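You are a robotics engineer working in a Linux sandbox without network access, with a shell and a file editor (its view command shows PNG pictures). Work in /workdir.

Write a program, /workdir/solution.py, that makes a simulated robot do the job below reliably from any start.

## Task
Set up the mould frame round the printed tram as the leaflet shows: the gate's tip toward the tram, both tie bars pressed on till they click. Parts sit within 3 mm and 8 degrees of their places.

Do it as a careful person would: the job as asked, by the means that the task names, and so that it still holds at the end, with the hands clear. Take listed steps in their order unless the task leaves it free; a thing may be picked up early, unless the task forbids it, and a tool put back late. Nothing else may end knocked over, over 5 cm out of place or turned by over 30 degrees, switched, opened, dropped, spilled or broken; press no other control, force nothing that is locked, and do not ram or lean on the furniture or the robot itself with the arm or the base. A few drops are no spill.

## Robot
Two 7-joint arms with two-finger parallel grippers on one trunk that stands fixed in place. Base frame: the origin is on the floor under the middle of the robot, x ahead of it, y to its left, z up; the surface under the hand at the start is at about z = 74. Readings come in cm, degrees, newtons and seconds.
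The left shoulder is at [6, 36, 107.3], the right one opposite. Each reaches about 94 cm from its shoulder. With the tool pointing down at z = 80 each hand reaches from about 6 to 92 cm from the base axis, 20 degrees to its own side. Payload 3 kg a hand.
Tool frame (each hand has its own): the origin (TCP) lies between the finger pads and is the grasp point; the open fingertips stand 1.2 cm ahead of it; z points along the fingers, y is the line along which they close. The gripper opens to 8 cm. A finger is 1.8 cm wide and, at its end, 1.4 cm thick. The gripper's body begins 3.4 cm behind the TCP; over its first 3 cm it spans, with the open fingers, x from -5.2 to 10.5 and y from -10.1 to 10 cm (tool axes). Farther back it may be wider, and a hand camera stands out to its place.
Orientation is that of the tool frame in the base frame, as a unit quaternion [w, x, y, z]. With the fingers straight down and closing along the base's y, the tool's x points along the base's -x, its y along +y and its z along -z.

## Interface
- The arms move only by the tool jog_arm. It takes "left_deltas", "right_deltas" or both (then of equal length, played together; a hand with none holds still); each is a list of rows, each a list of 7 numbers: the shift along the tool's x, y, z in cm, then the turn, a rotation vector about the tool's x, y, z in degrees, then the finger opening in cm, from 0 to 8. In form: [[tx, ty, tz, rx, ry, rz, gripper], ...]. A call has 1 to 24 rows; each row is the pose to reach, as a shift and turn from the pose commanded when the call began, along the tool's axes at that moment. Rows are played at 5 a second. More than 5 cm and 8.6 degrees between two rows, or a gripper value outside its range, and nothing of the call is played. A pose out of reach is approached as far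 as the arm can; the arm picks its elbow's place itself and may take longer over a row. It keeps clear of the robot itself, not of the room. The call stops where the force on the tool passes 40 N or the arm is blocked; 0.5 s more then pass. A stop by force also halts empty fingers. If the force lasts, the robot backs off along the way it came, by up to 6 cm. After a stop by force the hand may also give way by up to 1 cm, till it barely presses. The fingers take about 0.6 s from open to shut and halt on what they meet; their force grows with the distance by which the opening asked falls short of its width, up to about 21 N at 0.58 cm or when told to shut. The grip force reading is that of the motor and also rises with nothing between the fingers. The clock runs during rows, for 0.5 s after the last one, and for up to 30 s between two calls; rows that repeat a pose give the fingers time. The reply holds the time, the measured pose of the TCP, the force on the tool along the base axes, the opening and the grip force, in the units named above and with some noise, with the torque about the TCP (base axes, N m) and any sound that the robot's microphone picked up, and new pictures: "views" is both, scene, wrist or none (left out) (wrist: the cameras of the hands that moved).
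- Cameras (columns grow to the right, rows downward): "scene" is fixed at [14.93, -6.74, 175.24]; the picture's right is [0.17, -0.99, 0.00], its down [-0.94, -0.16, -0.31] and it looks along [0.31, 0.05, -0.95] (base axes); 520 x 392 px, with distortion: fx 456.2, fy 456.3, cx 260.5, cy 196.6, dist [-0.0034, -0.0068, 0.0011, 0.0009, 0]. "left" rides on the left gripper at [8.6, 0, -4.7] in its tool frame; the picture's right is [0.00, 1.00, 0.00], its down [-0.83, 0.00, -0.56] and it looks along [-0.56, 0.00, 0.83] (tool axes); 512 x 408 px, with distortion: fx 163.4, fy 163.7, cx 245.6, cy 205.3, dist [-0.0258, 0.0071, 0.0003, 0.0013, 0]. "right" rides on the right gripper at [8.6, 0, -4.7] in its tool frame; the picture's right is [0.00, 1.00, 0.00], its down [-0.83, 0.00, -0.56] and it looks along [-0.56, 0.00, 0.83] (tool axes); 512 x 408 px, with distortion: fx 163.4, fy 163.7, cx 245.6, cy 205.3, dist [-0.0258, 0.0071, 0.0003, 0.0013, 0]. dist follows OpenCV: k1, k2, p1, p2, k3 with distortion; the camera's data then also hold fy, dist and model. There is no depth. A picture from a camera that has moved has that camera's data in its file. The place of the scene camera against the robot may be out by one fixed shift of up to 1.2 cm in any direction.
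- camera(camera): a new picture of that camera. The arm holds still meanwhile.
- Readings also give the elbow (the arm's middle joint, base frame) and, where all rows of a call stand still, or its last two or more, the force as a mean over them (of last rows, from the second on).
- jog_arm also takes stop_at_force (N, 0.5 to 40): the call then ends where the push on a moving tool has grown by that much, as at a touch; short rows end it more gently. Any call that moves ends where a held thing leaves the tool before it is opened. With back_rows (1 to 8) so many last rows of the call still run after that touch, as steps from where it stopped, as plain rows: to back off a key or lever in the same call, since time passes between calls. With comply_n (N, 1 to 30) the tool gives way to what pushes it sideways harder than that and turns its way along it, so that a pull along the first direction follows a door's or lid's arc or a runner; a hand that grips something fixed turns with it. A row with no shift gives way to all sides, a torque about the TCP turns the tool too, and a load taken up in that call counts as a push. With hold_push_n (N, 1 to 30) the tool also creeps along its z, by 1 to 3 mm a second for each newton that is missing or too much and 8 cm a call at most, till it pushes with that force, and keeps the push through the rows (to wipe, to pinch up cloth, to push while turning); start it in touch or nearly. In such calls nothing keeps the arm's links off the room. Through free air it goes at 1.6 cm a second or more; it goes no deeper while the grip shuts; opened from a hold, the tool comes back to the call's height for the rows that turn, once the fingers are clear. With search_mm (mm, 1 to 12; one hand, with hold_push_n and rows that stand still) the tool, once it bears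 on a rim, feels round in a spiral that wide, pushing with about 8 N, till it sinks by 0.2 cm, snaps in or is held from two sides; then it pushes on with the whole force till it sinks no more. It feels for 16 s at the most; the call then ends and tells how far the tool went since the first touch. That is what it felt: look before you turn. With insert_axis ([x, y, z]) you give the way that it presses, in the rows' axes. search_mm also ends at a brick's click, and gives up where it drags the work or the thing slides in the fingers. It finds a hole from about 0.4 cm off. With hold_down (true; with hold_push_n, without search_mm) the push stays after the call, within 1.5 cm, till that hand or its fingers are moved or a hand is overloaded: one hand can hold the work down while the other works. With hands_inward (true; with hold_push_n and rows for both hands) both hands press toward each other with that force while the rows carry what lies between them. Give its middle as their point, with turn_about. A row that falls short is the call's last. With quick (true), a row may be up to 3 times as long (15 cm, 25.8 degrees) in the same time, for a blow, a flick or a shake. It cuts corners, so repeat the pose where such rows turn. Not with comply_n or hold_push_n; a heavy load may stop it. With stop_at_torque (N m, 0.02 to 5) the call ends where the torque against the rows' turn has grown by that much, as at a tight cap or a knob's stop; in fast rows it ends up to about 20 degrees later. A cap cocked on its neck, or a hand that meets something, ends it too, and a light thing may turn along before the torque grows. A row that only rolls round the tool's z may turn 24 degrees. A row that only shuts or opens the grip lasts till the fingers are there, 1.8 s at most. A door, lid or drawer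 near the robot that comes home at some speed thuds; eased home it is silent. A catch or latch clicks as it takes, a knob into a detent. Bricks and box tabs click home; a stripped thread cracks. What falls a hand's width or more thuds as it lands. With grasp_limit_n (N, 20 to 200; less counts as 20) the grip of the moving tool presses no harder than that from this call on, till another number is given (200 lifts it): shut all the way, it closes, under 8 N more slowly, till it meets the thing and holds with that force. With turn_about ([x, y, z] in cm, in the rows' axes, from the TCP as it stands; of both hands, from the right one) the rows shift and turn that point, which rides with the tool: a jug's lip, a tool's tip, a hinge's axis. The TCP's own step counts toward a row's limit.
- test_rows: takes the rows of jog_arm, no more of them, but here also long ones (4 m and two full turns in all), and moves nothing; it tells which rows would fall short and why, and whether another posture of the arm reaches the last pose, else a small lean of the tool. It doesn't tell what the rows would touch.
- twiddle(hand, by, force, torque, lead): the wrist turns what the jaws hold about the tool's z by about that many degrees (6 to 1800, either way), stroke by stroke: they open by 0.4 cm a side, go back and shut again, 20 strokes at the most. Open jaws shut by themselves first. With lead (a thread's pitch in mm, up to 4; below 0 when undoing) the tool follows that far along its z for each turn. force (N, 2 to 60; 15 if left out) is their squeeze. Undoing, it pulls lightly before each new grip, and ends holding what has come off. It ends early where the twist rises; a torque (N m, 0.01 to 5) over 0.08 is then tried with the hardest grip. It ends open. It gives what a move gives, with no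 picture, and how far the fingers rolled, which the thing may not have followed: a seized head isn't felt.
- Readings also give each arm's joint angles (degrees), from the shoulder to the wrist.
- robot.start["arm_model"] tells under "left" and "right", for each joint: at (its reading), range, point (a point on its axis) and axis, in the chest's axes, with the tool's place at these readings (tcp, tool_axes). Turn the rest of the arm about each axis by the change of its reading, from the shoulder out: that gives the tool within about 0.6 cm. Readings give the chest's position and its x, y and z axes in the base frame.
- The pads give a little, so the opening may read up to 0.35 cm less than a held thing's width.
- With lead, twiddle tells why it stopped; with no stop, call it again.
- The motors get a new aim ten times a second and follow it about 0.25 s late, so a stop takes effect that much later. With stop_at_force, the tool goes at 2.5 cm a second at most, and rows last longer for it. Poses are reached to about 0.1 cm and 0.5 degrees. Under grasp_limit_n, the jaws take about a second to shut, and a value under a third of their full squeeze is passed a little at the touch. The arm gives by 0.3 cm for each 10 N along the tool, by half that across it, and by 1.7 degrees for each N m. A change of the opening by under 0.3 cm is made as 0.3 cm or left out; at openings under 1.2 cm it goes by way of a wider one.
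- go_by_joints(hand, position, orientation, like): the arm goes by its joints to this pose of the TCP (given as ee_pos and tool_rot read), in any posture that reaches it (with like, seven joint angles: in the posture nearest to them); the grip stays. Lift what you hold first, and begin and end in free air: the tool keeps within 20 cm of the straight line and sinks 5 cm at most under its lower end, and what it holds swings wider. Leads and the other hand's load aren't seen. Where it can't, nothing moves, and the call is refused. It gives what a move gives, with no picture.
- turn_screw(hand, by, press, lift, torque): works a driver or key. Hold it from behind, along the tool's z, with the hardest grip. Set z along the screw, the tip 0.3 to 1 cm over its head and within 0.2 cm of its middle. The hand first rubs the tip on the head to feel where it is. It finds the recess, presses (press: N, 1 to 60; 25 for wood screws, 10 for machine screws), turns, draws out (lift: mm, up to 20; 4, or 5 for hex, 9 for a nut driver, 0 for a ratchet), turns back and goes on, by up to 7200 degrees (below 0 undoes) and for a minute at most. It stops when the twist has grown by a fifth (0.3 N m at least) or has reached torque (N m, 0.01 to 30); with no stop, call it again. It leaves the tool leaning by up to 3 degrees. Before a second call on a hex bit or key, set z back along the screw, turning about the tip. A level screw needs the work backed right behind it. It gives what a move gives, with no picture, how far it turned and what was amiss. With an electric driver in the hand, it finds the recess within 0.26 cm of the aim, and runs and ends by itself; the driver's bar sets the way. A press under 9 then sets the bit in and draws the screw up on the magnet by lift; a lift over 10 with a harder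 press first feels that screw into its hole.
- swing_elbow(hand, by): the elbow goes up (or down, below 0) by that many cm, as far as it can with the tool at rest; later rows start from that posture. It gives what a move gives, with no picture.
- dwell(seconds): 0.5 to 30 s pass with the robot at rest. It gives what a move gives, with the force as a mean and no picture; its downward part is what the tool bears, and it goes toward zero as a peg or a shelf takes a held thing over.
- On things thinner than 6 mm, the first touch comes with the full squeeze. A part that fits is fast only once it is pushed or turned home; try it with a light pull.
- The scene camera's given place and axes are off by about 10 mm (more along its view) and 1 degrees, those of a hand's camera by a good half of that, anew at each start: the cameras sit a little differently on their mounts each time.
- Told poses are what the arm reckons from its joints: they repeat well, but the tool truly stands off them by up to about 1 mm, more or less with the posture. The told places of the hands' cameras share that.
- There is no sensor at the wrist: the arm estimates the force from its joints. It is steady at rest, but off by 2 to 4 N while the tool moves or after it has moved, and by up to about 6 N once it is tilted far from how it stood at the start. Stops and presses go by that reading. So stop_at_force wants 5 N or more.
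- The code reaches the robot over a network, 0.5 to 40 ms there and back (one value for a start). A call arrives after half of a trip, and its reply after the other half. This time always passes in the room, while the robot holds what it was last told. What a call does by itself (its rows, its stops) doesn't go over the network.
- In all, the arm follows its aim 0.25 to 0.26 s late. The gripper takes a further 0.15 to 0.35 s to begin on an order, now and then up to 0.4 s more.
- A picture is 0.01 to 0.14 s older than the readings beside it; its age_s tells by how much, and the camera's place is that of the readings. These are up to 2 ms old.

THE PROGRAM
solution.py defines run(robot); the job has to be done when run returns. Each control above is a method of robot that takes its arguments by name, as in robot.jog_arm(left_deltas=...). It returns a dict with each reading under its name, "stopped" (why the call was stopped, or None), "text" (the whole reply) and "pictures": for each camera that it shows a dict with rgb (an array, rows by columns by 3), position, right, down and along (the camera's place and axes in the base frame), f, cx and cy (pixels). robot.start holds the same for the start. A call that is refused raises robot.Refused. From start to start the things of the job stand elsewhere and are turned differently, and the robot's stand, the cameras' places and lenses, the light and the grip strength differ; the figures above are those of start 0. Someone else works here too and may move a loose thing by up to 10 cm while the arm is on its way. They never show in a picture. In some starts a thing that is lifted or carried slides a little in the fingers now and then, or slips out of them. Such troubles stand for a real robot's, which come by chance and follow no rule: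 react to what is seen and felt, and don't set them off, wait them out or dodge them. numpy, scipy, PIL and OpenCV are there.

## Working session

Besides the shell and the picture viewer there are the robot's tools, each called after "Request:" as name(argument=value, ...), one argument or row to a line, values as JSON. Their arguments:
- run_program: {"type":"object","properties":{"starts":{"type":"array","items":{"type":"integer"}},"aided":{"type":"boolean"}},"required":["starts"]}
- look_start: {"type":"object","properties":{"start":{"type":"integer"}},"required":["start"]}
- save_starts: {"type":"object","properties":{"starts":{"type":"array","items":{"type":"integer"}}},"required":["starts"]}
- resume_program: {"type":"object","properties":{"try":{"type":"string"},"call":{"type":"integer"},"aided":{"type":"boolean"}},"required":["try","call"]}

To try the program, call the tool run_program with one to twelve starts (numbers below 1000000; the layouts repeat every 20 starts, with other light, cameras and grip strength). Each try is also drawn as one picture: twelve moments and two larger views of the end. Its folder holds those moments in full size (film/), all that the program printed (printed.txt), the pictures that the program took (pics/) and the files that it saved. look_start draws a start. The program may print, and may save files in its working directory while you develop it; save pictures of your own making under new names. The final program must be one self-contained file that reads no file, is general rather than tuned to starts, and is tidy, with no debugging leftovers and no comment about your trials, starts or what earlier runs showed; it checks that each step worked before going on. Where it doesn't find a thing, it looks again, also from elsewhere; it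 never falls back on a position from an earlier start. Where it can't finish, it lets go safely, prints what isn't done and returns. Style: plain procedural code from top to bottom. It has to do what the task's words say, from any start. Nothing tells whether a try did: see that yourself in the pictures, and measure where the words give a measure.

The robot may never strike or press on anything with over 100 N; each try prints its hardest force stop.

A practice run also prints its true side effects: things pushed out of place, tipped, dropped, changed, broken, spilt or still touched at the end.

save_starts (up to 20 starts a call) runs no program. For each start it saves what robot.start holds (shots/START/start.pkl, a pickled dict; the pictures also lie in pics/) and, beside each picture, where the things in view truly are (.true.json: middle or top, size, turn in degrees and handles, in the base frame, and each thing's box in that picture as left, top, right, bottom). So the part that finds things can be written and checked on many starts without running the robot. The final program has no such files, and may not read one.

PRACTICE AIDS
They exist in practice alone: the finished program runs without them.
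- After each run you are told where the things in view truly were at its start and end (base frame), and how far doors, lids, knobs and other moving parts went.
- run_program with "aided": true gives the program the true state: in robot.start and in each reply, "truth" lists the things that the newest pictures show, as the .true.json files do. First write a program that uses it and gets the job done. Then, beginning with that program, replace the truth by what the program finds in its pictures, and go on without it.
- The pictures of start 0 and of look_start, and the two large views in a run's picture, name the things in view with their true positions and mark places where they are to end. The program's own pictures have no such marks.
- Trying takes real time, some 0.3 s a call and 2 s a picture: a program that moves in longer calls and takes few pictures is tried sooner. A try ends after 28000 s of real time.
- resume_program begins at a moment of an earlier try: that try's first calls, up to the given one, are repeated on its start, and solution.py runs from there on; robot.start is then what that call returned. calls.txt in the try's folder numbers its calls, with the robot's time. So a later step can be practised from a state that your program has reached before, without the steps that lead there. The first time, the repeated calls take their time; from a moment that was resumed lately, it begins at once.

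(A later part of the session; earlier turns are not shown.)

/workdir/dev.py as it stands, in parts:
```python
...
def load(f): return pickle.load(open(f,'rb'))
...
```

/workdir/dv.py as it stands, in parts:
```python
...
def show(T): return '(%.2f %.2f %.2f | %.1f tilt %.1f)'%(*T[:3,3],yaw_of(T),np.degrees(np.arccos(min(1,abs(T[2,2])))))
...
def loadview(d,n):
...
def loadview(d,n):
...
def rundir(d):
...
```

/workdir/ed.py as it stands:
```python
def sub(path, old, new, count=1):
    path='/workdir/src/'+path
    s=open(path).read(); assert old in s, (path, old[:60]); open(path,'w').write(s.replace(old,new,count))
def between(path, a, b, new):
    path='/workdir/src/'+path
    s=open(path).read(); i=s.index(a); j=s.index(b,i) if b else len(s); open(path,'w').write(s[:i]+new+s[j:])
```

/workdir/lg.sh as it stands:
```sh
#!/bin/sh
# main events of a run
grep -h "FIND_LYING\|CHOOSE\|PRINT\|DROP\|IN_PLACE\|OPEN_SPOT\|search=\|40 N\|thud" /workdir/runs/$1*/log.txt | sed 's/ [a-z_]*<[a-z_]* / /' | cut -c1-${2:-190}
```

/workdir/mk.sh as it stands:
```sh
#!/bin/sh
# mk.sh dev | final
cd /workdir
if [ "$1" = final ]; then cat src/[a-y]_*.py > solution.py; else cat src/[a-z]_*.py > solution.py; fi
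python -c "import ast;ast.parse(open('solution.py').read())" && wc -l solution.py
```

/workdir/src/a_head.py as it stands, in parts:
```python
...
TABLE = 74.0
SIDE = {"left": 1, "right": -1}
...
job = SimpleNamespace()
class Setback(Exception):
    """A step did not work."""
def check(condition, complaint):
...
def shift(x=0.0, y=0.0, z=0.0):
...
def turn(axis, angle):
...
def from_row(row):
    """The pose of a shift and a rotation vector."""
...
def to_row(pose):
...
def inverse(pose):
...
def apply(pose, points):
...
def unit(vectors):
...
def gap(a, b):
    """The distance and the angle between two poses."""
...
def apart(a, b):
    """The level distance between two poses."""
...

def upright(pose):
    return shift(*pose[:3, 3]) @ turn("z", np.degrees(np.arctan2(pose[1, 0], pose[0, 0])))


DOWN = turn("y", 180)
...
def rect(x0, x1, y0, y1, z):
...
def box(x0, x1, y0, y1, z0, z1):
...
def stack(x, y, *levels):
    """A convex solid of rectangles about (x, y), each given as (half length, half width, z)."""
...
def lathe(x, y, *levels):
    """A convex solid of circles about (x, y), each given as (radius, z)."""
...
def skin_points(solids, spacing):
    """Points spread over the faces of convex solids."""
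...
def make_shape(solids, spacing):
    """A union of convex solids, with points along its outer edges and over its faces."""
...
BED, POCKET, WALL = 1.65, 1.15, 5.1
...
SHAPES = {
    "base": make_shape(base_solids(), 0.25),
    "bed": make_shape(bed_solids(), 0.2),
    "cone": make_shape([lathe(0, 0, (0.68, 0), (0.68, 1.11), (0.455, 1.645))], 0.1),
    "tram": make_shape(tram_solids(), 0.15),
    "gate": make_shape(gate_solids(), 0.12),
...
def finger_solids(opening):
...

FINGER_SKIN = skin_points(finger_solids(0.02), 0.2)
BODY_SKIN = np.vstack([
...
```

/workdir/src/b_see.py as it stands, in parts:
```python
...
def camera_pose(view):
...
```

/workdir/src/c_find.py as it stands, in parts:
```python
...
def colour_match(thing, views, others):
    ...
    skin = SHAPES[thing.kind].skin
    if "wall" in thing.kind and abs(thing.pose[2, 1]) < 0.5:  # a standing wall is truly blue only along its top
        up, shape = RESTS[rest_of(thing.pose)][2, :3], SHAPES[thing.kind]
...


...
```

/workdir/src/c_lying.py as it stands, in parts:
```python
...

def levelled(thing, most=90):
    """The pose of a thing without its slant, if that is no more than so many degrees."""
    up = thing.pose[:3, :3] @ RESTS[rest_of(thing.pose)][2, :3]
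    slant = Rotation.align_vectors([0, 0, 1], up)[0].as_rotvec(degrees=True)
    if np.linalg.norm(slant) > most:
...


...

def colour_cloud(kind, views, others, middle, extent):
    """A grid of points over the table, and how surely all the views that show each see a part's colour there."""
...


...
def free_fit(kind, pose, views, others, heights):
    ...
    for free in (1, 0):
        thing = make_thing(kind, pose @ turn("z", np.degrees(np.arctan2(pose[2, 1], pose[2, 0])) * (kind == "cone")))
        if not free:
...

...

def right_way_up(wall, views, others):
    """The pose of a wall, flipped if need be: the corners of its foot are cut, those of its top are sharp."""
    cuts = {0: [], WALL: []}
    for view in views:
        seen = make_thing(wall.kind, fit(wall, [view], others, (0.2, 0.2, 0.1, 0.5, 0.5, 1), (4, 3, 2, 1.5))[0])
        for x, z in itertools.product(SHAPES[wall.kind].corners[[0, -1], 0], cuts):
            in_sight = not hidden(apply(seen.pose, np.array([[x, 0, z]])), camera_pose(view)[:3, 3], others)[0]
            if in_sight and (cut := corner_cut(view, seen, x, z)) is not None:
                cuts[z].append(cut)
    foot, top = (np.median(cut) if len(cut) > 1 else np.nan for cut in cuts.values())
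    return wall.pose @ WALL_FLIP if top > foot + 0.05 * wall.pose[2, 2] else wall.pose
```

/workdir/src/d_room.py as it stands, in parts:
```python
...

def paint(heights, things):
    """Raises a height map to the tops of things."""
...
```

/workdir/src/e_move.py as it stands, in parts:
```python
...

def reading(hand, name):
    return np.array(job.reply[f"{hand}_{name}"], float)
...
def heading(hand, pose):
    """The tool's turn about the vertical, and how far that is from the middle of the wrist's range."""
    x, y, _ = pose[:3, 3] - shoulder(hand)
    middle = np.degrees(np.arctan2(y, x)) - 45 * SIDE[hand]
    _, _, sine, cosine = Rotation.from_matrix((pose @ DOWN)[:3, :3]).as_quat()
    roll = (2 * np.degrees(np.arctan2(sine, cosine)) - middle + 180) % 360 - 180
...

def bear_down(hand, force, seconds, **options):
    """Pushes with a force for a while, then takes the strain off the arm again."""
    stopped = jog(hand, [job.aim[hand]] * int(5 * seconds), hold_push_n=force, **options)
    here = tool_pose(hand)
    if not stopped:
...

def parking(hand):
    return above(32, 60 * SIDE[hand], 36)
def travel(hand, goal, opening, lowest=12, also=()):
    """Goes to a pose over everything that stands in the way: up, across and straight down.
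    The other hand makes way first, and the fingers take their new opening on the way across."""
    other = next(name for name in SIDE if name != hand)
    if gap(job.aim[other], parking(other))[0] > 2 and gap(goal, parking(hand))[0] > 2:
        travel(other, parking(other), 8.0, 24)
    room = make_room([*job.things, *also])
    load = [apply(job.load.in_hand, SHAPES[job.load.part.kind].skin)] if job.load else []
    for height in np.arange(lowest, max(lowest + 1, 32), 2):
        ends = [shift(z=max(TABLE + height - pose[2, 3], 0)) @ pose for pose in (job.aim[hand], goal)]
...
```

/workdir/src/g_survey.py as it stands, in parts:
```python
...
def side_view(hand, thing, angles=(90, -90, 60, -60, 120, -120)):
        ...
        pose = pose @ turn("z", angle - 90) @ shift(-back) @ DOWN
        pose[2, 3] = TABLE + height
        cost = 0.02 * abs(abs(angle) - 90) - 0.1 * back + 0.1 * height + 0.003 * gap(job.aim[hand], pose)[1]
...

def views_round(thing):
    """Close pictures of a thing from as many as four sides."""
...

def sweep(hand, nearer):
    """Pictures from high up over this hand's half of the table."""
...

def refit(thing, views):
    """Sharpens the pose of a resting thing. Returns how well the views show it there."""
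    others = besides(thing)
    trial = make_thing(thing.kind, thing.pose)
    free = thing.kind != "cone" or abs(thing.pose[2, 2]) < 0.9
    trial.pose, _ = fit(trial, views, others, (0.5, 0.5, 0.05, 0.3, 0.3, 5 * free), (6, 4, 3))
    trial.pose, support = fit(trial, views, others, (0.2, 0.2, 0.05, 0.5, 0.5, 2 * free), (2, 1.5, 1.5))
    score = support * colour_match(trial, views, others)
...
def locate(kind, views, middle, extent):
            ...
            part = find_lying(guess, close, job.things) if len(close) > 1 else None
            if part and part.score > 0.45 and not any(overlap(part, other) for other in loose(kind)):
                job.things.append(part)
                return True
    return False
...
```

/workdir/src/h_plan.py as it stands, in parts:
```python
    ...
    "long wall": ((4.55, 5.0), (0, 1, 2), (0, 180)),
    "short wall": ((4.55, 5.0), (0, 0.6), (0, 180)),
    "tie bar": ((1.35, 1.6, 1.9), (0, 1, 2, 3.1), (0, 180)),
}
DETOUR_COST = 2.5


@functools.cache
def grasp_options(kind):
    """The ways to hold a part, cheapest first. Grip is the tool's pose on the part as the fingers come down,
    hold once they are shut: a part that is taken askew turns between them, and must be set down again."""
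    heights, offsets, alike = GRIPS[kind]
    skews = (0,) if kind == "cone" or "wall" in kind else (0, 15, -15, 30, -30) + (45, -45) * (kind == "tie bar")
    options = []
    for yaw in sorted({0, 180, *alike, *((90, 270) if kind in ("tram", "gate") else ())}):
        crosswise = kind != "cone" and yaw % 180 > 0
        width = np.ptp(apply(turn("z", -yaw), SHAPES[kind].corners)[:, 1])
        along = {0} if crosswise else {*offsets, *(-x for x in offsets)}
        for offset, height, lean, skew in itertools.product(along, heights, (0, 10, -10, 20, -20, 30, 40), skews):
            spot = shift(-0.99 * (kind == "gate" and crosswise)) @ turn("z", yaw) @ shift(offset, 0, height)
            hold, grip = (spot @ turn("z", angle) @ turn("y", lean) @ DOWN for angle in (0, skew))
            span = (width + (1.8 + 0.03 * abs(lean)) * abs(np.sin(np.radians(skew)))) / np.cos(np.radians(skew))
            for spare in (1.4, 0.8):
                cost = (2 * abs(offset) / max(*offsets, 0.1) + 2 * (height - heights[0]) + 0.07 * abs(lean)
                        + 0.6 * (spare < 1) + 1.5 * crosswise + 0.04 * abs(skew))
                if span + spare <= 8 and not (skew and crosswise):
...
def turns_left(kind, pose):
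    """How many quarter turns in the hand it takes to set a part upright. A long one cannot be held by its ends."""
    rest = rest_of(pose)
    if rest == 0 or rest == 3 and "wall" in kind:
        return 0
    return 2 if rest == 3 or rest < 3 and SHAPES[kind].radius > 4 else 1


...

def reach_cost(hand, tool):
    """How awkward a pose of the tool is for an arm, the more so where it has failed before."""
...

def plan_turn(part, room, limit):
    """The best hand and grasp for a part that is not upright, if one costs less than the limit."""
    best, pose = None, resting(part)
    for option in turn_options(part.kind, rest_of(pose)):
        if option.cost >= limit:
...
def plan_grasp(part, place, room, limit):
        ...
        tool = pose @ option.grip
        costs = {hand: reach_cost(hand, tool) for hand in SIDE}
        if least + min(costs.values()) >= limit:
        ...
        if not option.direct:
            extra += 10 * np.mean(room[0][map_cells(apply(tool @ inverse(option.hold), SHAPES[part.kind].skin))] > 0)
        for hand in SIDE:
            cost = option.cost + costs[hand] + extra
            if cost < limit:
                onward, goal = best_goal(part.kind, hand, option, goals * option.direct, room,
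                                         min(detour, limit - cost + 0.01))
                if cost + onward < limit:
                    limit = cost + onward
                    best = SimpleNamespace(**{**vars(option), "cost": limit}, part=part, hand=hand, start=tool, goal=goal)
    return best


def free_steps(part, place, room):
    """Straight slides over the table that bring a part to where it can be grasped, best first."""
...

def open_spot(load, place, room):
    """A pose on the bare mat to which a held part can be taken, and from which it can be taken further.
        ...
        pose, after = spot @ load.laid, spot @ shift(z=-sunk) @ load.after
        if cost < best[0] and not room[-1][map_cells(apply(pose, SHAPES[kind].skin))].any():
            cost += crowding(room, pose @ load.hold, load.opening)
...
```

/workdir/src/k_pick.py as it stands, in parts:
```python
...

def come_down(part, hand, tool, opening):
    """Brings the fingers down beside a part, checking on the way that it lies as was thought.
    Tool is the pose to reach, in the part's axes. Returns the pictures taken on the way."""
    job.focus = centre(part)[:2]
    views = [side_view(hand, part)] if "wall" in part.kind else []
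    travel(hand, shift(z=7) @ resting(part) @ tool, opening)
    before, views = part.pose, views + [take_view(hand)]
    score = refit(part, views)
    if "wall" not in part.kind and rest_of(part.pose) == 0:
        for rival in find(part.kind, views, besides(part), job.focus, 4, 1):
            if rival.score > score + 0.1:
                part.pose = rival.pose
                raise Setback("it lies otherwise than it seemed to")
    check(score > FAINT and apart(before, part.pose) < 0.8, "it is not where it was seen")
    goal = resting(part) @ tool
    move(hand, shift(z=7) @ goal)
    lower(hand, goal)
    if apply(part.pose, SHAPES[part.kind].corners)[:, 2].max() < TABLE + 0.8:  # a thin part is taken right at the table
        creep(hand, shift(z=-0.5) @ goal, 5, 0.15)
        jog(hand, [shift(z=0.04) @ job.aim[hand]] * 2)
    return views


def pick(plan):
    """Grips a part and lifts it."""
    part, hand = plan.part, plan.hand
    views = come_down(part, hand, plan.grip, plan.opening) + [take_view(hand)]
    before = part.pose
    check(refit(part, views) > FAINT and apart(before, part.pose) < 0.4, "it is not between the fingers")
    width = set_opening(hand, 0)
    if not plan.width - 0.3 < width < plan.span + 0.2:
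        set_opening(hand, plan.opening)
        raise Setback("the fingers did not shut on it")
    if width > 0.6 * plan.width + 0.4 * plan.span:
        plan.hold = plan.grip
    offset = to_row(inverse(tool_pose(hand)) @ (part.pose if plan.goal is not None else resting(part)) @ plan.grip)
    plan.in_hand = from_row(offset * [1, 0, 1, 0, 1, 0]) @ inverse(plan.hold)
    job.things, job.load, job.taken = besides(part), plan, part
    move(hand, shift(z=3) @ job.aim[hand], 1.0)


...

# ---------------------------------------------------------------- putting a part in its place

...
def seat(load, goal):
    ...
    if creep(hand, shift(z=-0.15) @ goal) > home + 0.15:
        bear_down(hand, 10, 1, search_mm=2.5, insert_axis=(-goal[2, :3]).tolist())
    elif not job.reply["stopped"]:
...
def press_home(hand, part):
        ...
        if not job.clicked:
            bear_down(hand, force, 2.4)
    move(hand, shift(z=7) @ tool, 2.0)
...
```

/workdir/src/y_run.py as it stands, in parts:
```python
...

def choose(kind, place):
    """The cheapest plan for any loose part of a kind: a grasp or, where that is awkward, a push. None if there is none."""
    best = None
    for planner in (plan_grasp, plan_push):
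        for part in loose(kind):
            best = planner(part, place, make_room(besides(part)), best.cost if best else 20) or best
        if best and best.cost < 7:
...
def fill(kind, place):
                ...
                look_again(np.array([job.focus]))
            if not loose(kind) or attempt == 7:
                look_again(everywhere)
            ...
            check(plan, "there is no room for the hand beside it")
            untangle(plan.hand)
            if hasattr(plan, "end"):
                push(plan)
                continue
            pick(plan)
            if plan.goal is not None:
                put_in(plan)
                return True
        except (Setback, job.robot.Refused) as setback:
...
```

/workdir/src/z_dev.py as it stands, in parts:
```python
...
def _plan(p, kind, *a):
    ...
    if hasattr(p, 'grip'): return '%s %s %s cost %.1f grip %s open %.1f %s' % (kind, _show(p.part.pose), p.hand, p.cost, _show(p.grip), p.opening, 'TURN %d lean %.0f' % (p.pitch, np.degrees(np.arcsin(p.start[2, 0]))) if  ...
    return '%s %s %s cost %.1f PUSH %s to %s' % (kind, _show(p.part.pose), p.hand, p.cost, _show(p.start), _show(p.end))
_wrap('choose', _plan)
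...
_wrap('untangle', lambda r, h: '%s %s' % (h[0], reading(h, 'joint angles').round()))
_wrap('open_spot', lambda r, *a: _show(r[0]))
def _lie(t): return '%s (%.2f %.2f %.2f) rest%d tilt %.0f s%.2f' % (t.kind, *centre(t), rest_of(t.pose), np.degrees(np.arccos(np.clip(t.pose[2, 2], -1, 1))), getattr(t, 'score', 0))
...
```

```bash
cd /workdir; cp -r src src_old26; cat > e1.py <<'E'
from ed import *
# ---- shapes
between('a_head.py','FINGER_SKIN = ',None,'''BODY = [stack(0, 0, (2.1, 10.2, -3.4), (3.3, 10.2, -8)), box(-5.2, 0, -1.7, 1.7, -7, -4.4),
        box(0, 10.5, -1.6, 1.6, -7, -3.4)]
WRIST = [box(-3.3, 3.3, -10.2, 10.2, -12.6, -8), box(-5.2, 10.5, -1.7, 1.7, -10, -7),
         box(-4.4, 4.4, -9, 9, -19, -12.6), lathe(0, 0, (5.6, -12.6), (6.5, -26))]
FINGER_SKIN = skin_points(finger_solids(0.02), 0.2)
BODY_SKIN = np.vstack([skin_points(BODY, 0.45), skin_points(WRIST, 1.2)])
SHAPES["hand"] = make_shape(finger_solids(6.6) + BODY + WRIST, 5)


''')
sub('a_head.py','''def upright(pose):
    return shift(*pose[:3, 3]) @ turn("z", np.degrees(np.arctan2(pose[1, 0], pose[0, 0])))
''','''def bearing(vector):
    return np.degrees(np.arctan2(vector[1], vector[0]))


def upright(pose):
    return shift(*pose[:3, 3]) @ turn("z", bearing(pose[:3, 0]))
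''')
sub('c_find.py','a standing wall is truly blue only along its top','a standing wall shows its blue best along its top')
# ---- lying
sub('c_lying.py','''def levelled(thing, most=90):
    """The pose of a thing without its slant, if that is no more than so many degrees."""
    up = thing.pose[:3, :3] @ RESTS[rest_of(thing.pose)][2, :3]
''','''def levelled(thing, most=180, rest=None):
    """The pose of a thing without its slant from a rest, if that is no more than so many degrees."""
    up = thing.pose[:3, :3] @ RESTS[rest_of(thing.pose) if rest is None else rest][2, :3]
''')
sub('c_lying.py','''def colour_cloud(''','''def heights_of(thing):
    """How high the corners of a thing are over the table."""
    return apply(thing.pose, SHAPES[thing.kind].corners)[:, 2] - TABLE


def colour_cloud(''')
sub('c_lying.py','''pose @ turn("z", np.degrees(np.arctan2(pose[2, 1], pose[2, 0])) * (kind == "cone"))''','''pose @ turn("z", bearing(pose[2]) * (kind == "cone"))''')
# ---- moving
sub('e_move.py','''    x, y, _ = pose[:3, 3] - shoulder(hand)
    middle = np.degrees(np.arctan2(y, x)) - 45 * SIDE[hand]
''','''    middle = bearing(pose[:3, 3] - shoulder(hand)) - 45 * SIDE[hand]
''')
sub('e_move.py','''def reading(hand, name):''','''def other_hand(hand):
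    return "left" if hand == "right" else "right"


def reading(hand, name):''')
sub('e_move.py','''def bear_down(hand, force, seconds, **options):
    """Pushes with a force for a while, then takes the strain off the arm again."""
    stopped = jog(hand, [job.aim[hand]] * int(5 * seconds), hold_push_n=force, **options)
''','''def bear_down(hand, force, poses, **options):
    """Pushes with a force all through some poses, then takes the strain off the arm again."""
    stopped = jog(hand, poses, hold_push_n=force, **options)
''')
sub('k_pick.py','bear_down(hand, 10, 1, search','bear_down(hand, 10, [job.aim[hand]] * 5, search')
sub('k_pick.py','bear_down(hand, force, 2.4)','bear_down(hand, force, [job.aim[hand]] * 12)')
sub('e_move.py','''def parking(hand):''','''def raised(tool, distance):
    """The tool moved up as steeply as it can be without the fingers moving toward what is between them."""
    return shift(*distance * unit([0, 0, 1] - tool[2, 1] * tool[:3, 1])) @ tool


def parking(hand):''')
sub('e_move.py','''    The other hand makes way first, and the fingers take their new opening on the way across."""
    other = next(name for name in SIDE if name != hand)
    if gap(job.aim[other], parking(other))[0] > 2 and gap(goal, parking(hand))[0] > 2:
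''','''    The other hand, if it is empty, makes way first. The fingers take their new opening on the way across."""
    other, loaded = other_hand(hand), job.load and job.load.hand
    if other != loaded and gap(job.aim[other], parking(other))[0] > 2 and gap(goal, parking(hand))[0] > 2:
''')
sub('e_move.py','''SHAPES[job.load.part.kind].skin)] if job.load else []
    for height in np.arange(lowest, max(lowest + 1, 32), 2):''','''SHAPES[job.load.part.kind].skin)] if hand == loaded else []
    for height in np.arange(lowest, max(lowest + 1, 42 if other == loaded else 32), 2):''')
# ---- looking
sub('g_survey.py','pose[2, 3] = TABLE + height','pose[2, 3] = max(centre(thing)[2] - 4, TABLE) + height')
between('g_survey.py','def views_round','def sweep','''def views_round(thing, distance=2, heights=(10, 13, 16, 20)):
    """Close pictures of a thing from as many as four sides, with the tool about so far short of it."""
    room, spot, views = make_room(job.things + [thing]), centre(thing), []
    hand = "left" if spot[1] > 0 else "right"
    middle, roll = heading(hand, shift(*spot) @ DOWN)
    for angle in (-125, -40, 40, 125):
        options = []
        for swing, back, height in itertools.product((0, 20, -20), (0, -5, 5), heights):
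            pose = shift(*spot[:2], max(spot[2] - 1, TABLE) + height) @ turn("z", middle - roll + angle + swing)
            pose = pose @ shift(-distance - back) @ DOWN
            cost = 0.02 * abs(swing) + 0.2 * abs(back) + 0.2 * height + posture_cost(hand, pose)
            options.append((cost + 3 * crowding(room, shift(z=-1) @ pose, 8), pose))
        cost, pose = min(options, key=lambda option: option[0])
        if cost < 8:
            travel(hand, pose, 8.0, max(pose[2, 3] - TABLE, 8), [thing])
            views.append(take_view(hand))
    return views


''')
sub('g_survey.py','''def refit(thing, views):
    """Sharpens the pose of a resting thing. Returns how well the views show it there."""
    others = besides(thing)
    trial = make_thing(thing.kind, thing.pose)
    free = thing.kind != "cone" or abs(thing.pose[2, 2]) < 0.9
    trial.pose, _ = fit(trial, views, others, (0.5, 0.5, 0.05, 0.3, 0.3, 5 * free), (6, 4, 3))
''','''def refit(thing, views, slack=1):
    """Sharpens the pose of a thing, whose height and slant are well known unless there is more slack.
    Returns how well the views show it there."""
    others = besides(thing)
    trial = make_thing(thing.kind, thing.pose)
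    free = thing.kind != "cone" or abs(thing.pose[2, 2]) < 0.9
    trial.pose, _ = fit(trial, views, others, (0.5, 0.5, 0.05 * slack, 0.3 * slack, 0.3 * slack, 5 * free), (6, 4, 3))
''')
sub('g_survey.py','''not any(overlap(part, other) for other in loose(kind)):
                job.things.append(part)
''','''not any(overlap(part, other) for other in job.things if other.kind == kind):
                if "wall" in kind and part.pose[2, 2] < 0.8:
                    part.pose = right_way_up(part, views_round(part, -6, (3.5, 5, 8, 11)) + close, job.things)
                job.things.append(part)
''')
E
python e1.py; grep -n "np.degrees(np.arctan2" src/[a-y]*.py
```

```text
src/a_head.py:81:    return np.degrees(np.arctan2(vector[1], vector[0]))
src/e_move.py:37:    roll = (2 * np.degrees(np.arctan2(sine, cosine)) - middle + 180) % 360 - 180
src/e_move.py:48:    return span, np.degrees(np.arctan2(across, along) - np.arccos(np.clip(cosine, -1, 1))) - 12
src/h_plan.py:94:            tipping = np.degrees(np.arctan2(np.ptp(foot[:, 0]), np.ptp(points[:, 2])))
src/h_plan.py:228:            tool = turn("z", np.degrees(np.arctan2(inward[1], inward[0])) + yaw) @ turn("y", lean) @ DOWN
```

```bash
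cd /workdir; cat > e2.py <<'E'
from ed import *
between('c_lying.py','def right_way_up',None,'''def right_way_up(wall, views, others):
    """The pose of a wall, flipped if need be: the corners of its foot are cut, those of its top are sharp."""
    doubts = []
    for view in views:
        seen = make_thing(wall.kind, fit(wall, [view], others, (0.2, 0.2, 0.1, 0.5, 0.5, 1), (4, 3, 2, 1.5))[0])
        cuts = {0: [], WALL: []}
        for x, z in itertools.product(SHAPES[wall.kind].corners[[0, -1], 0], cuts):
            in_sight = not hidden(apply(seen.pose, np.array([[x, 0, z]])), camera_pose(view)[:3, 3], others)[0]
            if in_sight and (cut := corner_cut(view, seen, x, z)) is not None:
                cuts[z].append(cut)
        doubts += [top - foot for foot, top in itertools.product(*cuts.values())]
    return wall.pose @ WALL_FLIP if doubts and np.median(doubts) > 0.05 * wall.pose[2, 2] else wall.pose


''')
sub('h_plan.py','''    rest = rest_of(pose)
    if rest == 0 or rest == 3 and "wall" in kind:
        return 0
    return 2 if rest == 3 or rest < 3 and SHAPES[kind].radius > 4 else 1
''','''    rest = rest_of(pose)
    return 0 if rest == 0 else 2 if rest == 3 or rest < 3 and SHAPES[kind].radius > 4 else 1
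''')
sub('h_plan.py','''def reach_cost(hand, tool):''','''@functools.cache
def edge_options(kind, rest):
    """The ways to hold a flat wall by its top and foot, cheapest first. The hand takes it near one end and
    leans outward, which leaves the middle of the top free for the other hand."""
    half, options = SHAPES[kind].high[0], []
    ways = ((50, 0.7), (45, 0.7), (40, 0.7)) if half < 4 else itertools.product((30, 20, -20, 40, 10, -10), (2.4, 1.2))
    for (lean, inset), yaw, depth, spare in itertools.product(ways, (0, 180), (0.6, 0.3, -0.11), (1.4, 0.8)):
        lying = turn("z", yaw) @ RESTS[rest] @ shift(*-SHAPES[kind].middle)
        tool = turn("y", lean) @ DOWN
        tip = min(apply(tool, FINGER_SKIN), key=lambda point: point[2])
        grip = inverse(lying) @ shift(np.sign(lean) * (half - inset) - tip[0] * (half < 4), 0, -0.2 - depth - tip[2]) @ tool
        cost = 0.03 * abs(abs(lean) - 20) * (half > 4) + 0.4 * (inset == 1.2) + 0.5 * (0.6 - depth) + 0.6 * (spare < 1)
        options.append(SimpleNamespace(cost=cost, grip=grip, hold=grip, width=WALL, span=WALL, opening=WALL + spare,
                                       laid=shift(z=0.2 + max(depth, 0)) @ lying, after=lying))
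    return sorted(options, key=lambda option: option.cost)


def reach_cost(hand, tool):''')
between('h_plan.py','def plan_turn','    best, pose = None, resting(part)\n    for option in grasp_options','''def plan_turn(part, options, room, limit):
    """The best hand and grasp for a part that is not upright, if one costs less than the limit."""
    best, pose = None, resting(part)
    for option in options:
        if option.cost >= limit:
            break
        tool = pose @ option.grip
        cost, hand = min((option.cost + reach_cost(hand, tool), hand) for hand in SIDE)
        if cost < limit and (cost := cost + crowding(room, tool, option.opening)) < limit:
            limit = cost
            best = SimpleNamespace(**{**vars(option), "cost": cost}, part=part, hand=hand, start=tool, goal=None)
    return best


def plan_grasp(part, place, room, limit, hands=SIDE):
    """The best hand and grasp for a part, if one costs less than the limit.
    Its goal is None where the part must first be set down in the open or, if it is a wall, handed over."""
    rest, wall = rest_of(part.pose), "wall" in part.kind
    if rest and wall:
        return plan_turn(part, edge_options(part.kind, rest) if rest < 3 else (), room, limit)
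    if rest:
        return plan_turn(part, turn_options(part.kind, rest), room, limit)
    goals = [job.things[0].pose @ place @ turn("z", angle) for angle in GRIPS[part.kind][2]]
    detour = np.inf if wall else DETOUR_COST
''')
sub('h_plan.py','costs = {hand: reach_cost(hand, tool) for hand in SIDE}','costs = {hand: reach_cost(hand, tool) for hand in hands}')
sub('h_plan.py','''        for hand in SIDE:
            cost = option.cost + costs[hand] + extra''','''        for hand in hands:
            cost = option.cost + costs[hand] + extra''')
between('h_plan.py','def free_steps','def open_spot','''def plan_takeover(load, place):
    """Where to hold a wall upright in the air: the pose of the hand that holds it, and the other hand's grasp."""
    tool, room, best = inverse(load.in_hand), make_room(job.things), (20, None, None)
    for x, swing in itertools.product((48, 54), (0, 20, -20)):
        spot = shift(x, 0, TABLE + 20)
        yaw = bearing(spot[:3, 3] - shoulder(load.hand)) + swing - bearing(tool[:3, 2])
        wall = make_thing(load.part.kind, spot @ turn("z", yaw))
        hand = make_thing("hand", wall.pose @ tool)
        cost = 0.03 * abs(swing) + 0.05 * (x - 48) + 3 * crowding(room, shift(z=-2) @ hand.pose, 8)
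        plan = plan_grasp(wall, place, make_room([*job.things, hand]), best[0] - cost, [other_hand(load.hand)])
        best = (cost + plan.cost, hand, plan) if plan else best
    check(best[2], "the other hand cannot take it over")
    return best[1:]


def on_table(point):
    """Whether a point lies on the mat or close by it."""
    return any(job.mat[map_cells(point + offset)] for offset in rect(-2.5, 2.5, -2.5, 2.5, 0))


def free_steps(part, place, room):
    """Straight slides that bring a part to where it lies on the table and can be grasped, best first."""
    outline, steps = apply(part.pose, SHAPES[part.kind].skin), []
    fallen = make_thing(part.kind, levelled(part, rest=(1 if part.pose[2, 1] > 0 else 2) if "wall" in part.kind else None))
    fallen.pose = shift(z=-heights_of(fallen).min()) @ fallen.pose
    for way in lathe(0, 0, (1, 0)):
        least = np.inf
        for distance in np.arange(0, 15.1, 0.5):
            touching = np.count_nonzero(room[0][map_cells(outline + way * distance)] > outline[:, 2] - TABLE + 0.25)
            least = min(least, touching)
            if touching > 1.3 * least or not on_table(centre(part) + way * distance):
                break
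            moved = make_thing(part.kind, shift(*way * distance) @ fallen.pose)
            if distance in (2, 3.5, 5, 7, 9.5, 12, 15) and not room[-2][cells_under(moved)].any():
                plan = plan_grasp(moved, place, room, 3.6)
                if plan:
                    steps.append((plan.cost + 0.25 * distance + 0.06 * gap(part.pose, moved.pose)[1], way * distance))
    return sorted(steps, key=lambda step: step[0])


def pushing_poses(part, way):
    """Poses of the closed fingertips at the side of a part, from which they push it along a way, with their costs."""
    skin, middle = apply(part.pose, SHAPES[part.kind].skin), centre(part)
    if part.kind == "gate" and rest_of(part.pose) == 0:
        skin, middle = skin[abs(SHAPES["gate"].skin[:, 0]) < 0.9], part.pose[:3, 3]
    faces = ConvexHull(skin[:, :2] - middle[:2]).equations
    face = faces[np.argmax(faces[:, :2] @ way[:2] / faces[:, 2])]
    inward, slant = np.r_[-face[:2], 0], -face[:2] @ way[:2]
    contact = middle + way * face[2] / slant
    distances = np.hypot(*(skin - contact)[:, :2].T)
    low, top = np.percentile(skin[distances < distances.min() + 0.5, 2], (0, 100))
    for lean, yaw in itertools.product((0, 15, -15, 30, 45), range(0, 360, 15)) if slant > 0.8 else ():
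        tool = turn("z", bearing(inward) + yaw) @ turn("y", lean) @ DOWN
        tool = shift(z=low + min(0.4, 0.3 * (top - low)) - apply(tool, FINGER_SKIN)[:, 2].min()) @ tool
        tips = apply(tool, FINGER_SKIN)
        tips = tips[tips[:, 2] < top]
        leading = tips[tips @ inward > (tips @ inward).max() - 0.04].mean(0)
        cost = 8 * (1 - slant) + 0.05 * abs(lean) + 0.5 * (yaw % 90 > 0) + 3 * max(leading[2] - low - 0.8, 0)
        yield cost, shift(*(contact - leading - 0.35 * inward)[:2]) @ tool, False


def dragging_poses(wall):
    """Poses of the closed fingertips just over a lying wall, at the places where it is near the table, with their costs."""
    half = SHAPES[wall.kind].high[0]
    for x, z, yaw in itertools.product((0, half - 1.3, 1.3 - half), (WALL / 2, 1.1, WALL - 1.1), range(0, 360, 30)):
        point = apply(wall.pose, np.array([x, 0, z]))
        if abs(wall.pose[2, 1]) > 0.75 and point[2] < TABLE + 1.1:
            cost = 0.1 * np.linalg.norm(point - centre(wall)) + point[2] - TABLE - 0.2
            yield cost, shift(*point[:2], TABLE + heights_of(wall).max() + 1.5) @ turn("z", yaw) @ DOWN, True


def plan_push(part, place, room, limit):
    """The best way to slide a part with the closed fingertips to where it can be grasped."""
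    best, beside_part = SimpleNamespace(cost=limit, hand=None), make_room([part])
    drags = list(dragging_poses(part)) if "wall" in part.kind else []
    for step_cost, step in free_steps(part, place, room):
        for cost, start, on_top in drags or pushing_poses(part, unit(step)) if step_cost < best.cost else ():
            if cost + step_cost >= best.cost:
                continue
            low = shift(z=(TABLE + 1.6 - start[2, 3]) * on_top) @ start
            end = shift(*step + 0.35 * unit(step) * (not on_top)) @ low
            posture, hand = min((max(reach_cost(hand, start), posture_cost(hand, end)), hand) for hand in SIDE)
            cost, tight = cost + step_cost + posture, 0
            for share in (1, 0, 0.5, 0.25, 0.75, 0.125, 0.375, 0.625, 0.875):
                if cost + tight < best.cost:
                    tight = max(tight, crowding(room, low + share * (end - low), 0))
            if cost + tight < best.cost and crowding(beside_part, start, 0) < np.inf:
                best = SimpleNamespace(cost=cost + tight, part=part, hand=hand, start=start, step=(end - low)[:3, 3],
                                       on_top=on_top)
    return best if best.hand else None


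''')
sub('d_room.py','def paint(heights','''def cells_under(thing):
    return map_cells(apply(thing.pose, SHAPES[thing.kind].skin))


def paint(heights''')
sub('h_plan.py','np.mean(room[0][map_cells(apply(tool @ inverse(option.hold), SHAPES[part.kind].skin))] > 0)','np.mean(room[0][cells_under(make_thing(part.kind, tool @ inverse(option.hold)))] > 0)')
sub('h_plan.py','room[-1][map_cells(apply(pose, SHAPES[kind].skin))].any()','room[-1][cells_under(make_thing(kind, pose))].any()')
# ---- handling
between('k_pick.py','def come_down','# ---------------------------------------------------------------- putting','''def come_down(part, hand, tool, opening):
    """Brings the fingers down beside a part, checking on the way that it lies as was thought.
    Tool is the pose to reach, in the part's axes. Returns the pictures taken on the way."""
    job.focus = centre(part)[:2]
    views = [side_view(hand, part)] if "wall" in part.kind else []
    travel(hand, raised(resting(part) @ tool, 7), opening)
    before, views = part.pose, views + [take_view(hand)]
    score = refit(part, views)
    if "wall" not in part.kind and rest_of(part.pose) == 0:
        for rival in find(part.kind, views, besides(part), job.focus, 4, 1):
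            if rival.score > score + 0.1:
                part.pose = rival.pose
                raise Setback("it lies otherwise than it seemed to")
    check(score > FAINT and apart(before, part.pose) < 0.8, "it is not where it was seen")
    goal = resting(part) @ tool
    move(hand, raised(goal, 7))
    lower(hand, goal)
    if heights_of(part).max() < 0.8:  # a thin part is taken right at the table
        creep(hand, shift(z=-0.5) @ goal, 5, 0.15)
        jog(hand, [shift(z=0.04) @ job.aim[hand]] * 2)
    return views


def grip(plan):
    """Shuts the fingers on a part, and notes how it then sits in the hand."""
    part, hand = plan.part, plan.hand
    views = come_down(part, hand, plan.grip, plan.opening) + [take_view(hand)]
    before = part.pose
    check(refit(part, views) > FAINT and apart(before, part.pose) < 0.4, "it is not between the fingers")
    width = set_opening(hand, 0)
    if not plan.width - 0.3 < width < plan.span + 0.2:
        set_opening(hand, plan.opening)
        raise Setback("the fingers did not shut on it")
    if width > 0.6 * plan.width + 0.4 * plan.span:
        plan.hold = plan.grip
    offset = to_row(inverse(tool_pose(hand)) @ (part.pose if plan.goal is not None else resting(part)) @ plan.grip)
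    plan.in_hand = from_row(offset * [1, 0, 1, 0, 1, 0]) @ inverse(plan.hold)


def release(opening):
    hand, job.load = job.load.hand, None
    set_opening(hand, opening)
    move(hand, raised(tool_pose(hand), 7), 2.0)


def pick(plan):
    """Grips a part and lifts it, unless it is stuck."""
    grip(plan)
    job.things, job.load, job.taken = besides(plan.part), plan, plan.part
    if creep(plan.hand, raised(job.aim[plan.hand], 3), 18) > 0.5:
        release(plan.opening)
        raise Setback("it is stuck")


def hand_over(load, place):
    """Holds a wall that was picked up flat upright in the air, where the other hand takes it by its top.
    Returns the new load."""
    giver, taker, others = load.hand, other_hand(load.hand), job.things
    hand, plan = plan_takeover(load, place)
    travel(giver, hand.pose, 0, hand.pose[2, 3] - TABLE)
    view = take_view(giver)
    plan.part.pose, _ = fit(plan.part, [view], [], (0.1, 0.05, 0.1, 0.3, 4, 0.3), (10, 8, 6, 4, 3, 2), view.tool)
    job.things = [*others, hand]
    try:
        far_side = -90 * np.sign(load.grip[1, 2])
        views = [side_view(taker, plan.part, [far_side + angle]) for angle in (-35, 35)]
        check(refit(plan.part, views, 5) > FAINT, "the other hand does not see it")
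        plan = plan_grasp(plan.part, place, make_room(job.things), 20, [taker])
        check(plan, "the other hand cannot take it over")
        grip(plan)
    except Setback:
        travel(taker, parking(taker), 8.0, 24)
        raise
    finally:
        job.things = others
    job.load = plan
    set_opening(giver, 6.6)
    move(giver, job.aim[giver] @ shift(z=-12), 2.0)
    travel(giver, parking(giver), 8.0, 24)
    return plan


def push(plan):
    """Slides a part with the closed fingertips, from its side or by pressing on it."""
    part, hand = plan.part, plan.hand
    come_down(part, hand, inverse(resting(part)) @ plan.start, 0)
    job.things, job.focus, job.taken = besides(part), job.focus + plan.step[:2] / 2, part
    if plan.on_top:
        creep(hand, shift(z=TABLE + 1.2 - job.aim[hand][2, 3]) @ job.aim[hand], 5, 0.3)
        bear_down(hand, 6, path(hand, job.aim[hand], shift(*plan.step) @ job.aim[hand], 0.8))
    else:
        short = creep(hand, shift(*plan.step) @ job.aim[hand], 12)
        creep(hand, shift(*-0.5 * unit(plan.step)) @ job.aim[hand])
        check(short < 1, "it does not slide")


def set_down(place):
    """Sets the held part down in the open, or a wall back where it stood."""
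    load = job.load
    if "wall" in load.part.kind and load.part.pose[2, 2] > 0.999 and heights_of(load.part).min() < 1:
        spot = after = load.part.pose
    else:
        spot, after = open_spot(load, place, make_room(job.things))
    tool = spot @ inverse(load.in_hand)
    travel(load.hand, shift(z=2.5) @ tool, 0, 6)
    creep(load.hand, shift(z=-0.3) @ tool, 6)
    job.left = make_thing(load.part.kind, after)
    job.focus = centre(job.left)[:2]
    release(load.opening)


''')
sub('y_run.py','''def choose(kind, place):
    """The cheapest plan for any loose part of a kind: a grasp or, where that is awkward, a push. None if there is none."""
    best = None
    for planner in (plan_grasp, plan_push):
        for part in loose(kind):
''','''def on_frame(part):
    return (abs(apply(inverse(job.things[0].pose) @ part.pose, SHAPES[part.kind].skin)[:, :2]) < (8.2, 4.1)).all(1).any()


def choose(kind, place):
    """The cheapest plan for a loose part of a kind: a grasp or, where that is awkward, a push. None if there is none.
    A part that has fallen on the frame comes first."""
    best, parts = None, [part for part in loose(kind) if on_frame(part)] or loose(kind)
    for planner in (plan_grasp, plan_push):
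        for part in parts:
''')
sub('y_run.py','if not loose(kind) or attempt == 7:','if not loose(kind) or attempt == 7 or attempt == 1 and missing(kind) > 0:')
sub('y_run.py','''            untangle(plan.hand)
            if hasattr(plan, "end"):
                push(plan)
                continue
            pick(plan)
            if plan.goal is not None:
                put_in(plan)
''','''            for hand in SIDE:
                untangle(hand)
            if hasattr(plan, "step"):
                push(plan)
                continue
            pick(plan)
            load = hand_over(plan, place) if "wall" in kind and plan.goal is None else plan
            if load.goal is not None:
                put_in(load)
''')
sub('z_dev.py',"_show(p.start), _show(p.end))","_show(p.start), (p.step, p.on_top))")
sub('z_dev.py',"_wrap('open_spot'","""_wrap('plan_takeover', lambda r, l, *a: _show(r[0].pose) + ' ' + _plan(r[1], l.part.kind))
_wrap('right_way_up', lambda r, w, v, o: 'FLIP' * (r is not w.pose) + ' up %s from %d views' % (r[:3, 2], len(v)))
_wrap('open_spot'""")
E
python e2.py; ./mk.sh dev; sed -i 's/"FIND_LYING/"TAKEOVER\\|WAY_UP\\|FIND_LYING/' lg.sh
cat > t35.py <<'E'
from dv import *
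for d in sorted(glob.glob('/workdir/runs/025*')):
    d=rundir(d); L=pickle.load(open(d+'/lying.pkl','rb'))
    for (kind,pose,views),l in zip(pickle.load(open(d+'/exp.pkl','rb')),L):
        out=[]
        for name,ns in (('round',l[3]),('close',[x[0] for x in views]),('both',l[3]+[x[0] for x in views][::3])):
            V=[loadview(d,n) for n in ns]; w=make_thing(kind,pose)
            _m=np.median; got=[]
            def med(x,*a,**k):
                r=_m(x,*a,**k)
                if isinstance(x,list): got.append((round(float(r),3),len(x)))
                return r
            np.median=med; r=right_way_up(w,V,[]); np.median=_m
            out.append((name,got))
        print(d[-2:],kind,out)
E
python t35.py
```

```text
1978 solution.py
20 short wall [('round', [(-0.07, 16)]), ('close', [(-0.036, 5)]), ('both', [(-0.07, 16)])]
20 long wall [('round', [(-0.063, 14)]), ('close', [(-0.045, 10)]), ('both', [(-0.069, 19)])]
21 short wall [('round', [(-0.041, 10)]), ('close', [(-0.041, 7)]), ('both', [(-0.046, 11)])]
21 long wall [('round', [(-0.087, 8)]), ('close', []), ('both', [(-0.087, 8)])]
24 short wall [('round', [(-0.026, 14)]), ('close', [(-0.073, 24)]), ('both', [(-0.062, 23)])]
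24 long wall [('round', [(-0.099, 14)]), ('close', [(-0.027, 12)]), ('both', [(-0.088, 22)])]
26 short wall [('round', [(-0.058, 12)]), ('close', [(-0.073, 14)]), ('both', [(-0.054, 16)])]
26 long wall [('round', [(-0.047, 10)]), ('close', [(-0.09, 10)]), ('both', [(-0.055, 13)])]
27 short wall [('round', [(-0.049, 10)]), ('close', [(-0.085, 9)]), ('both', [(-0.066, 15)])]
27 long wall [('round', [(-0.064, 14)]), ('close', [(-0.048, 5)]), ('both', [(-0.063, 15)])]
```

```bash
cd /workdir; cat > t36.py <<'E'
from dv import *
d=rundir('025_start20'); M=np.load(d+'/maps.npz'); job.surroundings=M['s']; job.mat=M['m']
st=pickle.load(open('/workdir/shots/0/start.pkl','rb')); job.robot=SimpleNamespace(start=st); job.failed=[]
L=pickle.load(open(d+'/lying.pkl','rb'))
for (kind,pose,views),l in zip(pickle.load(open(d+'/exp.pkl','rb')),L):
    base=[make_thing(k,T) for k,T in l[4]]
    for ang in (0,60,120,180,240,300):
        part=make_thing(kind,pose); part.pose=spun(part,ang); job.things=base+[part]
        t=time.time(); room=make_room(besides(part)); p=plan_grasp(part,PLACES[kind][0],room,20)
        if not p: print(kind,ang,'none'); continue
        print(kind,ang,p.hand,'cost %.1f'%p.cost,'grip',p.grip[:3,3],'z',p.grip[:3,2],'%.1fs'%(time.time()-t),end=' | ')
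        p.in_hand=inverse(p.grip); job.things=base; t=time.time()
        try:
            h,q=plan_takeover(p,PLACES[kind][0]); print('cost %.1f'%q.cost,q.grip[:3,3],q.grip[:3,2],'open',q.opening,'at',h.pose[:3,3],h.pose[:3,2],'roll %.0f'%heading(p.hand,h.pose)[1],'%.1fs'%(time.time()-t))
        except Setback as e: print(e)
    job.things=base+[part]; t=time.time(); p=plan_push(part,PLACES[kind][0],room,20); print('push',p and (p.cost,p.step,p.on_top,show(p.start)),time.time()-t)
E
python t36.py
```

```text
short wall 0 none
short wall 60 right cost 0.5 grip [2.06 1.41 2.55] z [-0.64 -0.77 -0.  ] 0.1s | cost 8.3 [-0.6   0.    4.55] [ 0.17  0.   -0.98] open 1.7999999999999998 at [45.74 -1.05 96.55] [ 0.76  0.65 -0.  ] roll 44 0.6s
short wall 120 left cost 1.0 grip [2.06 1.41 2.55] z [-0.64 -0.77 -0.  ] 0.1s | cost 8.0 [-0.6   0.    4.55] [ 0.17  0.   -0.98] open 1.7999999999999998 at [46.61  2.08 96.55] [ 0.76 -0.65 -0.  ] roll 134 0.6s
short wall 180 none
short wall 240 right cost 0.5 grip [-2.06  1.41  2.55] z [ 0.64 -0.77 -0.  ] 0.0s | cost 8.6 [ 0.6  -0.    4.55] [-0.17  0.   -0.98] open 1.8000000000000007 at [46.61 -2.08 96.55] [ 0.76  0.65 -0.  ] roll -134 0.6s
short wall 300 left cost 1.0 grip [-2.06  1.41  2.55] z [ 0.64 -0.77 -0.  ] 0.1s | cost 7.6 [0.6  0.   4.55] [-0.17  0.   -0.98] open 1.7999999999999998 at [45.74  1.05 96.55] [ 0.76 -0.65 -0.  ] roll -44 0.6s
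push (np.float64(1.325830818350405), array([0., 2., 0.]), True, '(58.97 -21.92 75.94 | -120.0 tilt 0.0)') 1.048694133758545
long wall 0 left cost 1.0 grip [-4.38 -1.25  2.55] z [ 0.17  0.98 -0.  ] 0.1s | cost 2.2 [0.   0.   4.55] [-0.17  0.   -0.98] open 1.8000000000000016 at [49.16  4.41 96.55] [ 0.76 -0.65 -0.  ] roll -49 0.4s
long wall 60 right cost 0.8 grip [-4.38 -1.35  2.55] z [ 0.34  0.94 -0.  ] 0.1s | cost 1.7 [0.   0.   4.55] [-0.17  0.   -0.98] open 1.7999999999999998 at [43.52  0.98 96.55] [ 0.76  0.65 -0.  ] roll 41 0.3s
long wall 120 left cost 0.5 grip [-4.38 -1.35  2.55] z [ 0.34  0.94 -0.  ] 0.0s | cost 1.9 [0.   0.   4.55] [-0.17  0.   -0.98] open 1.8000000000000016 at [48.28  4.57 96.55] [ 0.76 -0.65 -0.  ] roll 131 0.3s
long wall 180 left cost 1.0 grip [ 4.38 -1.25  2.55] z [-0.17  0.98 -0.  ] 0.1s | cost 1.6 [0.   0.   4.55] [ 0.34 -0.   -0.94] open 1.8000000000000016 at [43.82 -1.81 96.55] [ 0.76 -0.65 -0.  ] roll 139 0.3s
long wall 240 right cost 0.8 grip [ 4.38 -1.35  2.55] z [-0.34  0.94 -0.  ] 0.1s | cost 1.4 [0.   0.   4.55] [ 0.17  0.   -0.98] open 1.7999999999999998 at [48.28 -4.57 96.55] [ 0.76  0.65 -0.  ] roll -131 0.3s
long wall 300 left cost 0.8 grip [ 4.38 -1.35  2.55] z [-0.34  0.94 -0.  ] 0.1s | cost 1.6 [0.   0.   4.55] [ 0.17  0.   -0.98] open 1.7999999999999998 at [43.52 -0.98 96.55] [ 0.76 -0.65 -0.  ] roll -41 0.3s
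push (np.float64(1.0368162984770446), array([-0.52,  1.93,  0.  ]), True, '(58.81 20.00 75.97 | 120.0 tilt 0.0)') 0.7008593082427979
```

```bash
cd /workdir; cat > e3.py <<'E'
from ed import *
sub('h_plan.py','"short wall": ((4.55, 5.0), (0, 0.6), (0, 180))','"short wall": ((4.55, 5.0), (0, 0.6, 1), (0, 180))')
between('h_plan.py','    half, options = SHAPES[kind].high[0], []','def reach_cost','''    (leans, insets), options = EDGE_GRIPS[kind], []
    for lean, inset, yaw, depth, spare in itertools.product(leans, insets, (0, 180), (0.6, 0.3, -0.11), (1.4, 0.8)):
        lying = turn("z", yaw) @ RESTS[rest] @ shift(*-SHAPES[kind].middle)
        tool = turn("y", lean) @ DOWN
        tips = apply(tool, FINGER_SKIN)
        tip = tips[tips[:, 2].argmin()] * [1, 0, 1]
        grip = inverse(lying) @ shift(np.sign(lean) * (SHAPES[kind].high[0] - inset), 0, -0.2 - depth) @ shift(*-tip) @ tool
        cost = 0.15 * leans.index(lean) + 0.4 * insets.index(inset) + 0.5 * (0.6 - depth) + 0.6 * (spare < 1)
        options.append(SimpleNamespace(cost=cost, grip=grip, hold=grip, width=WALL, span=WALL, opening=WALL + spare,
                                       laid=shift(z=0.2 + max(depth, 0)) @ lying, after=lying))
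    return sorted(options, key=lambda option: option.cost)


''')
sub('h_plan.py','DETOUR_COST = 2.5','''EDGE_GRIPS = {  # for a flat wall: the tool's leans, and how far from the wall's end the fingertips are, best first
    "long wall": ((20, -20, 30, 10, -10, 40), (1.9, 0.8)),
    "short wall": ((45, 50, 40), (0.6,)),
}
DETOUR_COST = 2.5''')
E
python e3.py; python t36.py
```

```text
short wall 0 none
short wall 60 right cost 0.5 grip [2.29 1.39 2.55] z [-0.71 -0.71 -0.  ] 0.1s | cost 3.2 [-0.6   0.    4.55] [ 0.  0. -1.] open 1.7999999999999998 at [45.34 -0.32 96.55] [ 0.94  0.35 -0.  ] roll 23 0.7s
short wall 120 left cost 1.3 grip [2.16 1.41 2.55] z [-0.64 -0.77 -0.  ] 0.0s | cost 3.9 [-1.    0.    4.55] [ 0.  0. -1.] open 1.7999999999999998 at [47.44  2.52 96.55] [ 0.49 -0.87 -0.  ] roll 113 0.6s
short wall 180 none
short wall 240 right cost 0.5 grip [-2.29  1.39  2.55] z [ 0.71 -0.71 -0.  ] 0.0s | cost 3.4 [ 0.6  -0.    4.55] [-0.  0. -1.] open 1.8000000000000007 at [46.43 -2.18 96.55] [ 0.76  0.65 -0.  ] roll -134 0.5s
short wall 300 left cost 1.3 grip [-2.16  1.41  2.55] z [ 0.64 -0.77 -0.  ] 0.1s | cost 4.3 [0.6  0.   4.55] [-0.17  0.   -0.98] open 1.7999999999999998 at [45.64  1.04 96.55] [ 0.76 -0.65 -0.  ] roll -44 0.7s
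push (np.float64(1.3323314382896287), array([0.52, 1.93, 0.  ]), True, '(58.97 -21.92 75.94 | -120.0 tilt 0.0)') 0.9400405883789062
long wall 0 left cost 1.1 grip [ 4.2  -1.25  2.55] z [-0.17  0.98 -0.  ] 0.1s | cost 1.6 [0.   0.   4.55] [ 0.34 -0.   -0.94] open 1.8000000000000016 at [44.79 -2.98 96.55] [ 0.94 -0.35 -0.  ] roll -20 0.4s
long wall 60 right cost 0.8 grip [-4.44 -1.35  2.55] z [ 0.34  0.94 -0.  ] 0.1s | cost 1.5 [0.   0.   4.55] [-0.17  0.   -0.98] open 1.7999999999999998 at [43.47  1.01 96.55] [ 0.76  0.65 -0.  ] roll 41 0.3s
long wall 120 left cost 0.5 grip [-4.44 -1.35  2.55] z [ 0.34  0.94 -0.  ] 0.0s | cost 1.9 [0.   0.   4.55] [-0.17  0.   -0.98] open 1.8000000000000016 at [48.31  4.63 96.55] [ 0.76 -0.65 -0.  ] roll 131 0.3s
long wall 180 left cost 1.1 grip [-4.2  -1.25  2.55] z [ 0.17  0.98 -0.  ] 0.1s | cost 2.2 [0.   0.   4.55] [-0.17  0.   -0.98] open 1.8000000000000016 at [49.07  4.25 96.55] [ 0.76 -0.65 -0.  ] roll 131 0.4s
long wall 240 right cost 0.8 grip [ 4.44 -1.35  2.55] z [-0.34  0.94 -0.  ] 0.1s | cost 1.4 [0.   0.   4.55] [ 0.17  0.   -0.98] open 1.7999999999999998 at [48.3  -4.63 96.55] [ 0.76  0.65 -0.  ] roll -131 0.3s
long wall 300 left cost 0.8 grip [ 4.44 -1.35  2.55] z [-0.34  0.94 -0.  ] 0.1s | cost 1.5 [0.   0.   4.55] [ 0.17 -0.   -0.98] open 1.8000000000000016 at [43.47 -1.01 96.55] [ 0.76 -0.65 -0.  ] roll -41 0.3s
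push (np.float64(1.0366790836721411), array([-0.52,  1.93,  0.  ]), True, '(58.81 20.00 75.97 | 120.0 tilt 0.0)') 0.6569509506225586
```

```bash
cd /workdir; cat >> hooks/drop.py <<'E'
_SKIP = ()
_fill2 = fill
def fill(kind, place):
    return kind in _SKIP or _fill2(kind, place)
E
./mk.sh dev; cat hooks/drop.py >> solution.py; echo "_SKIP=('bed','cone','tram','gate','tie bar'); _DROP={'long wall':1,'short wall':1}" >> solution.py
```

```text
1982 solution.py
```

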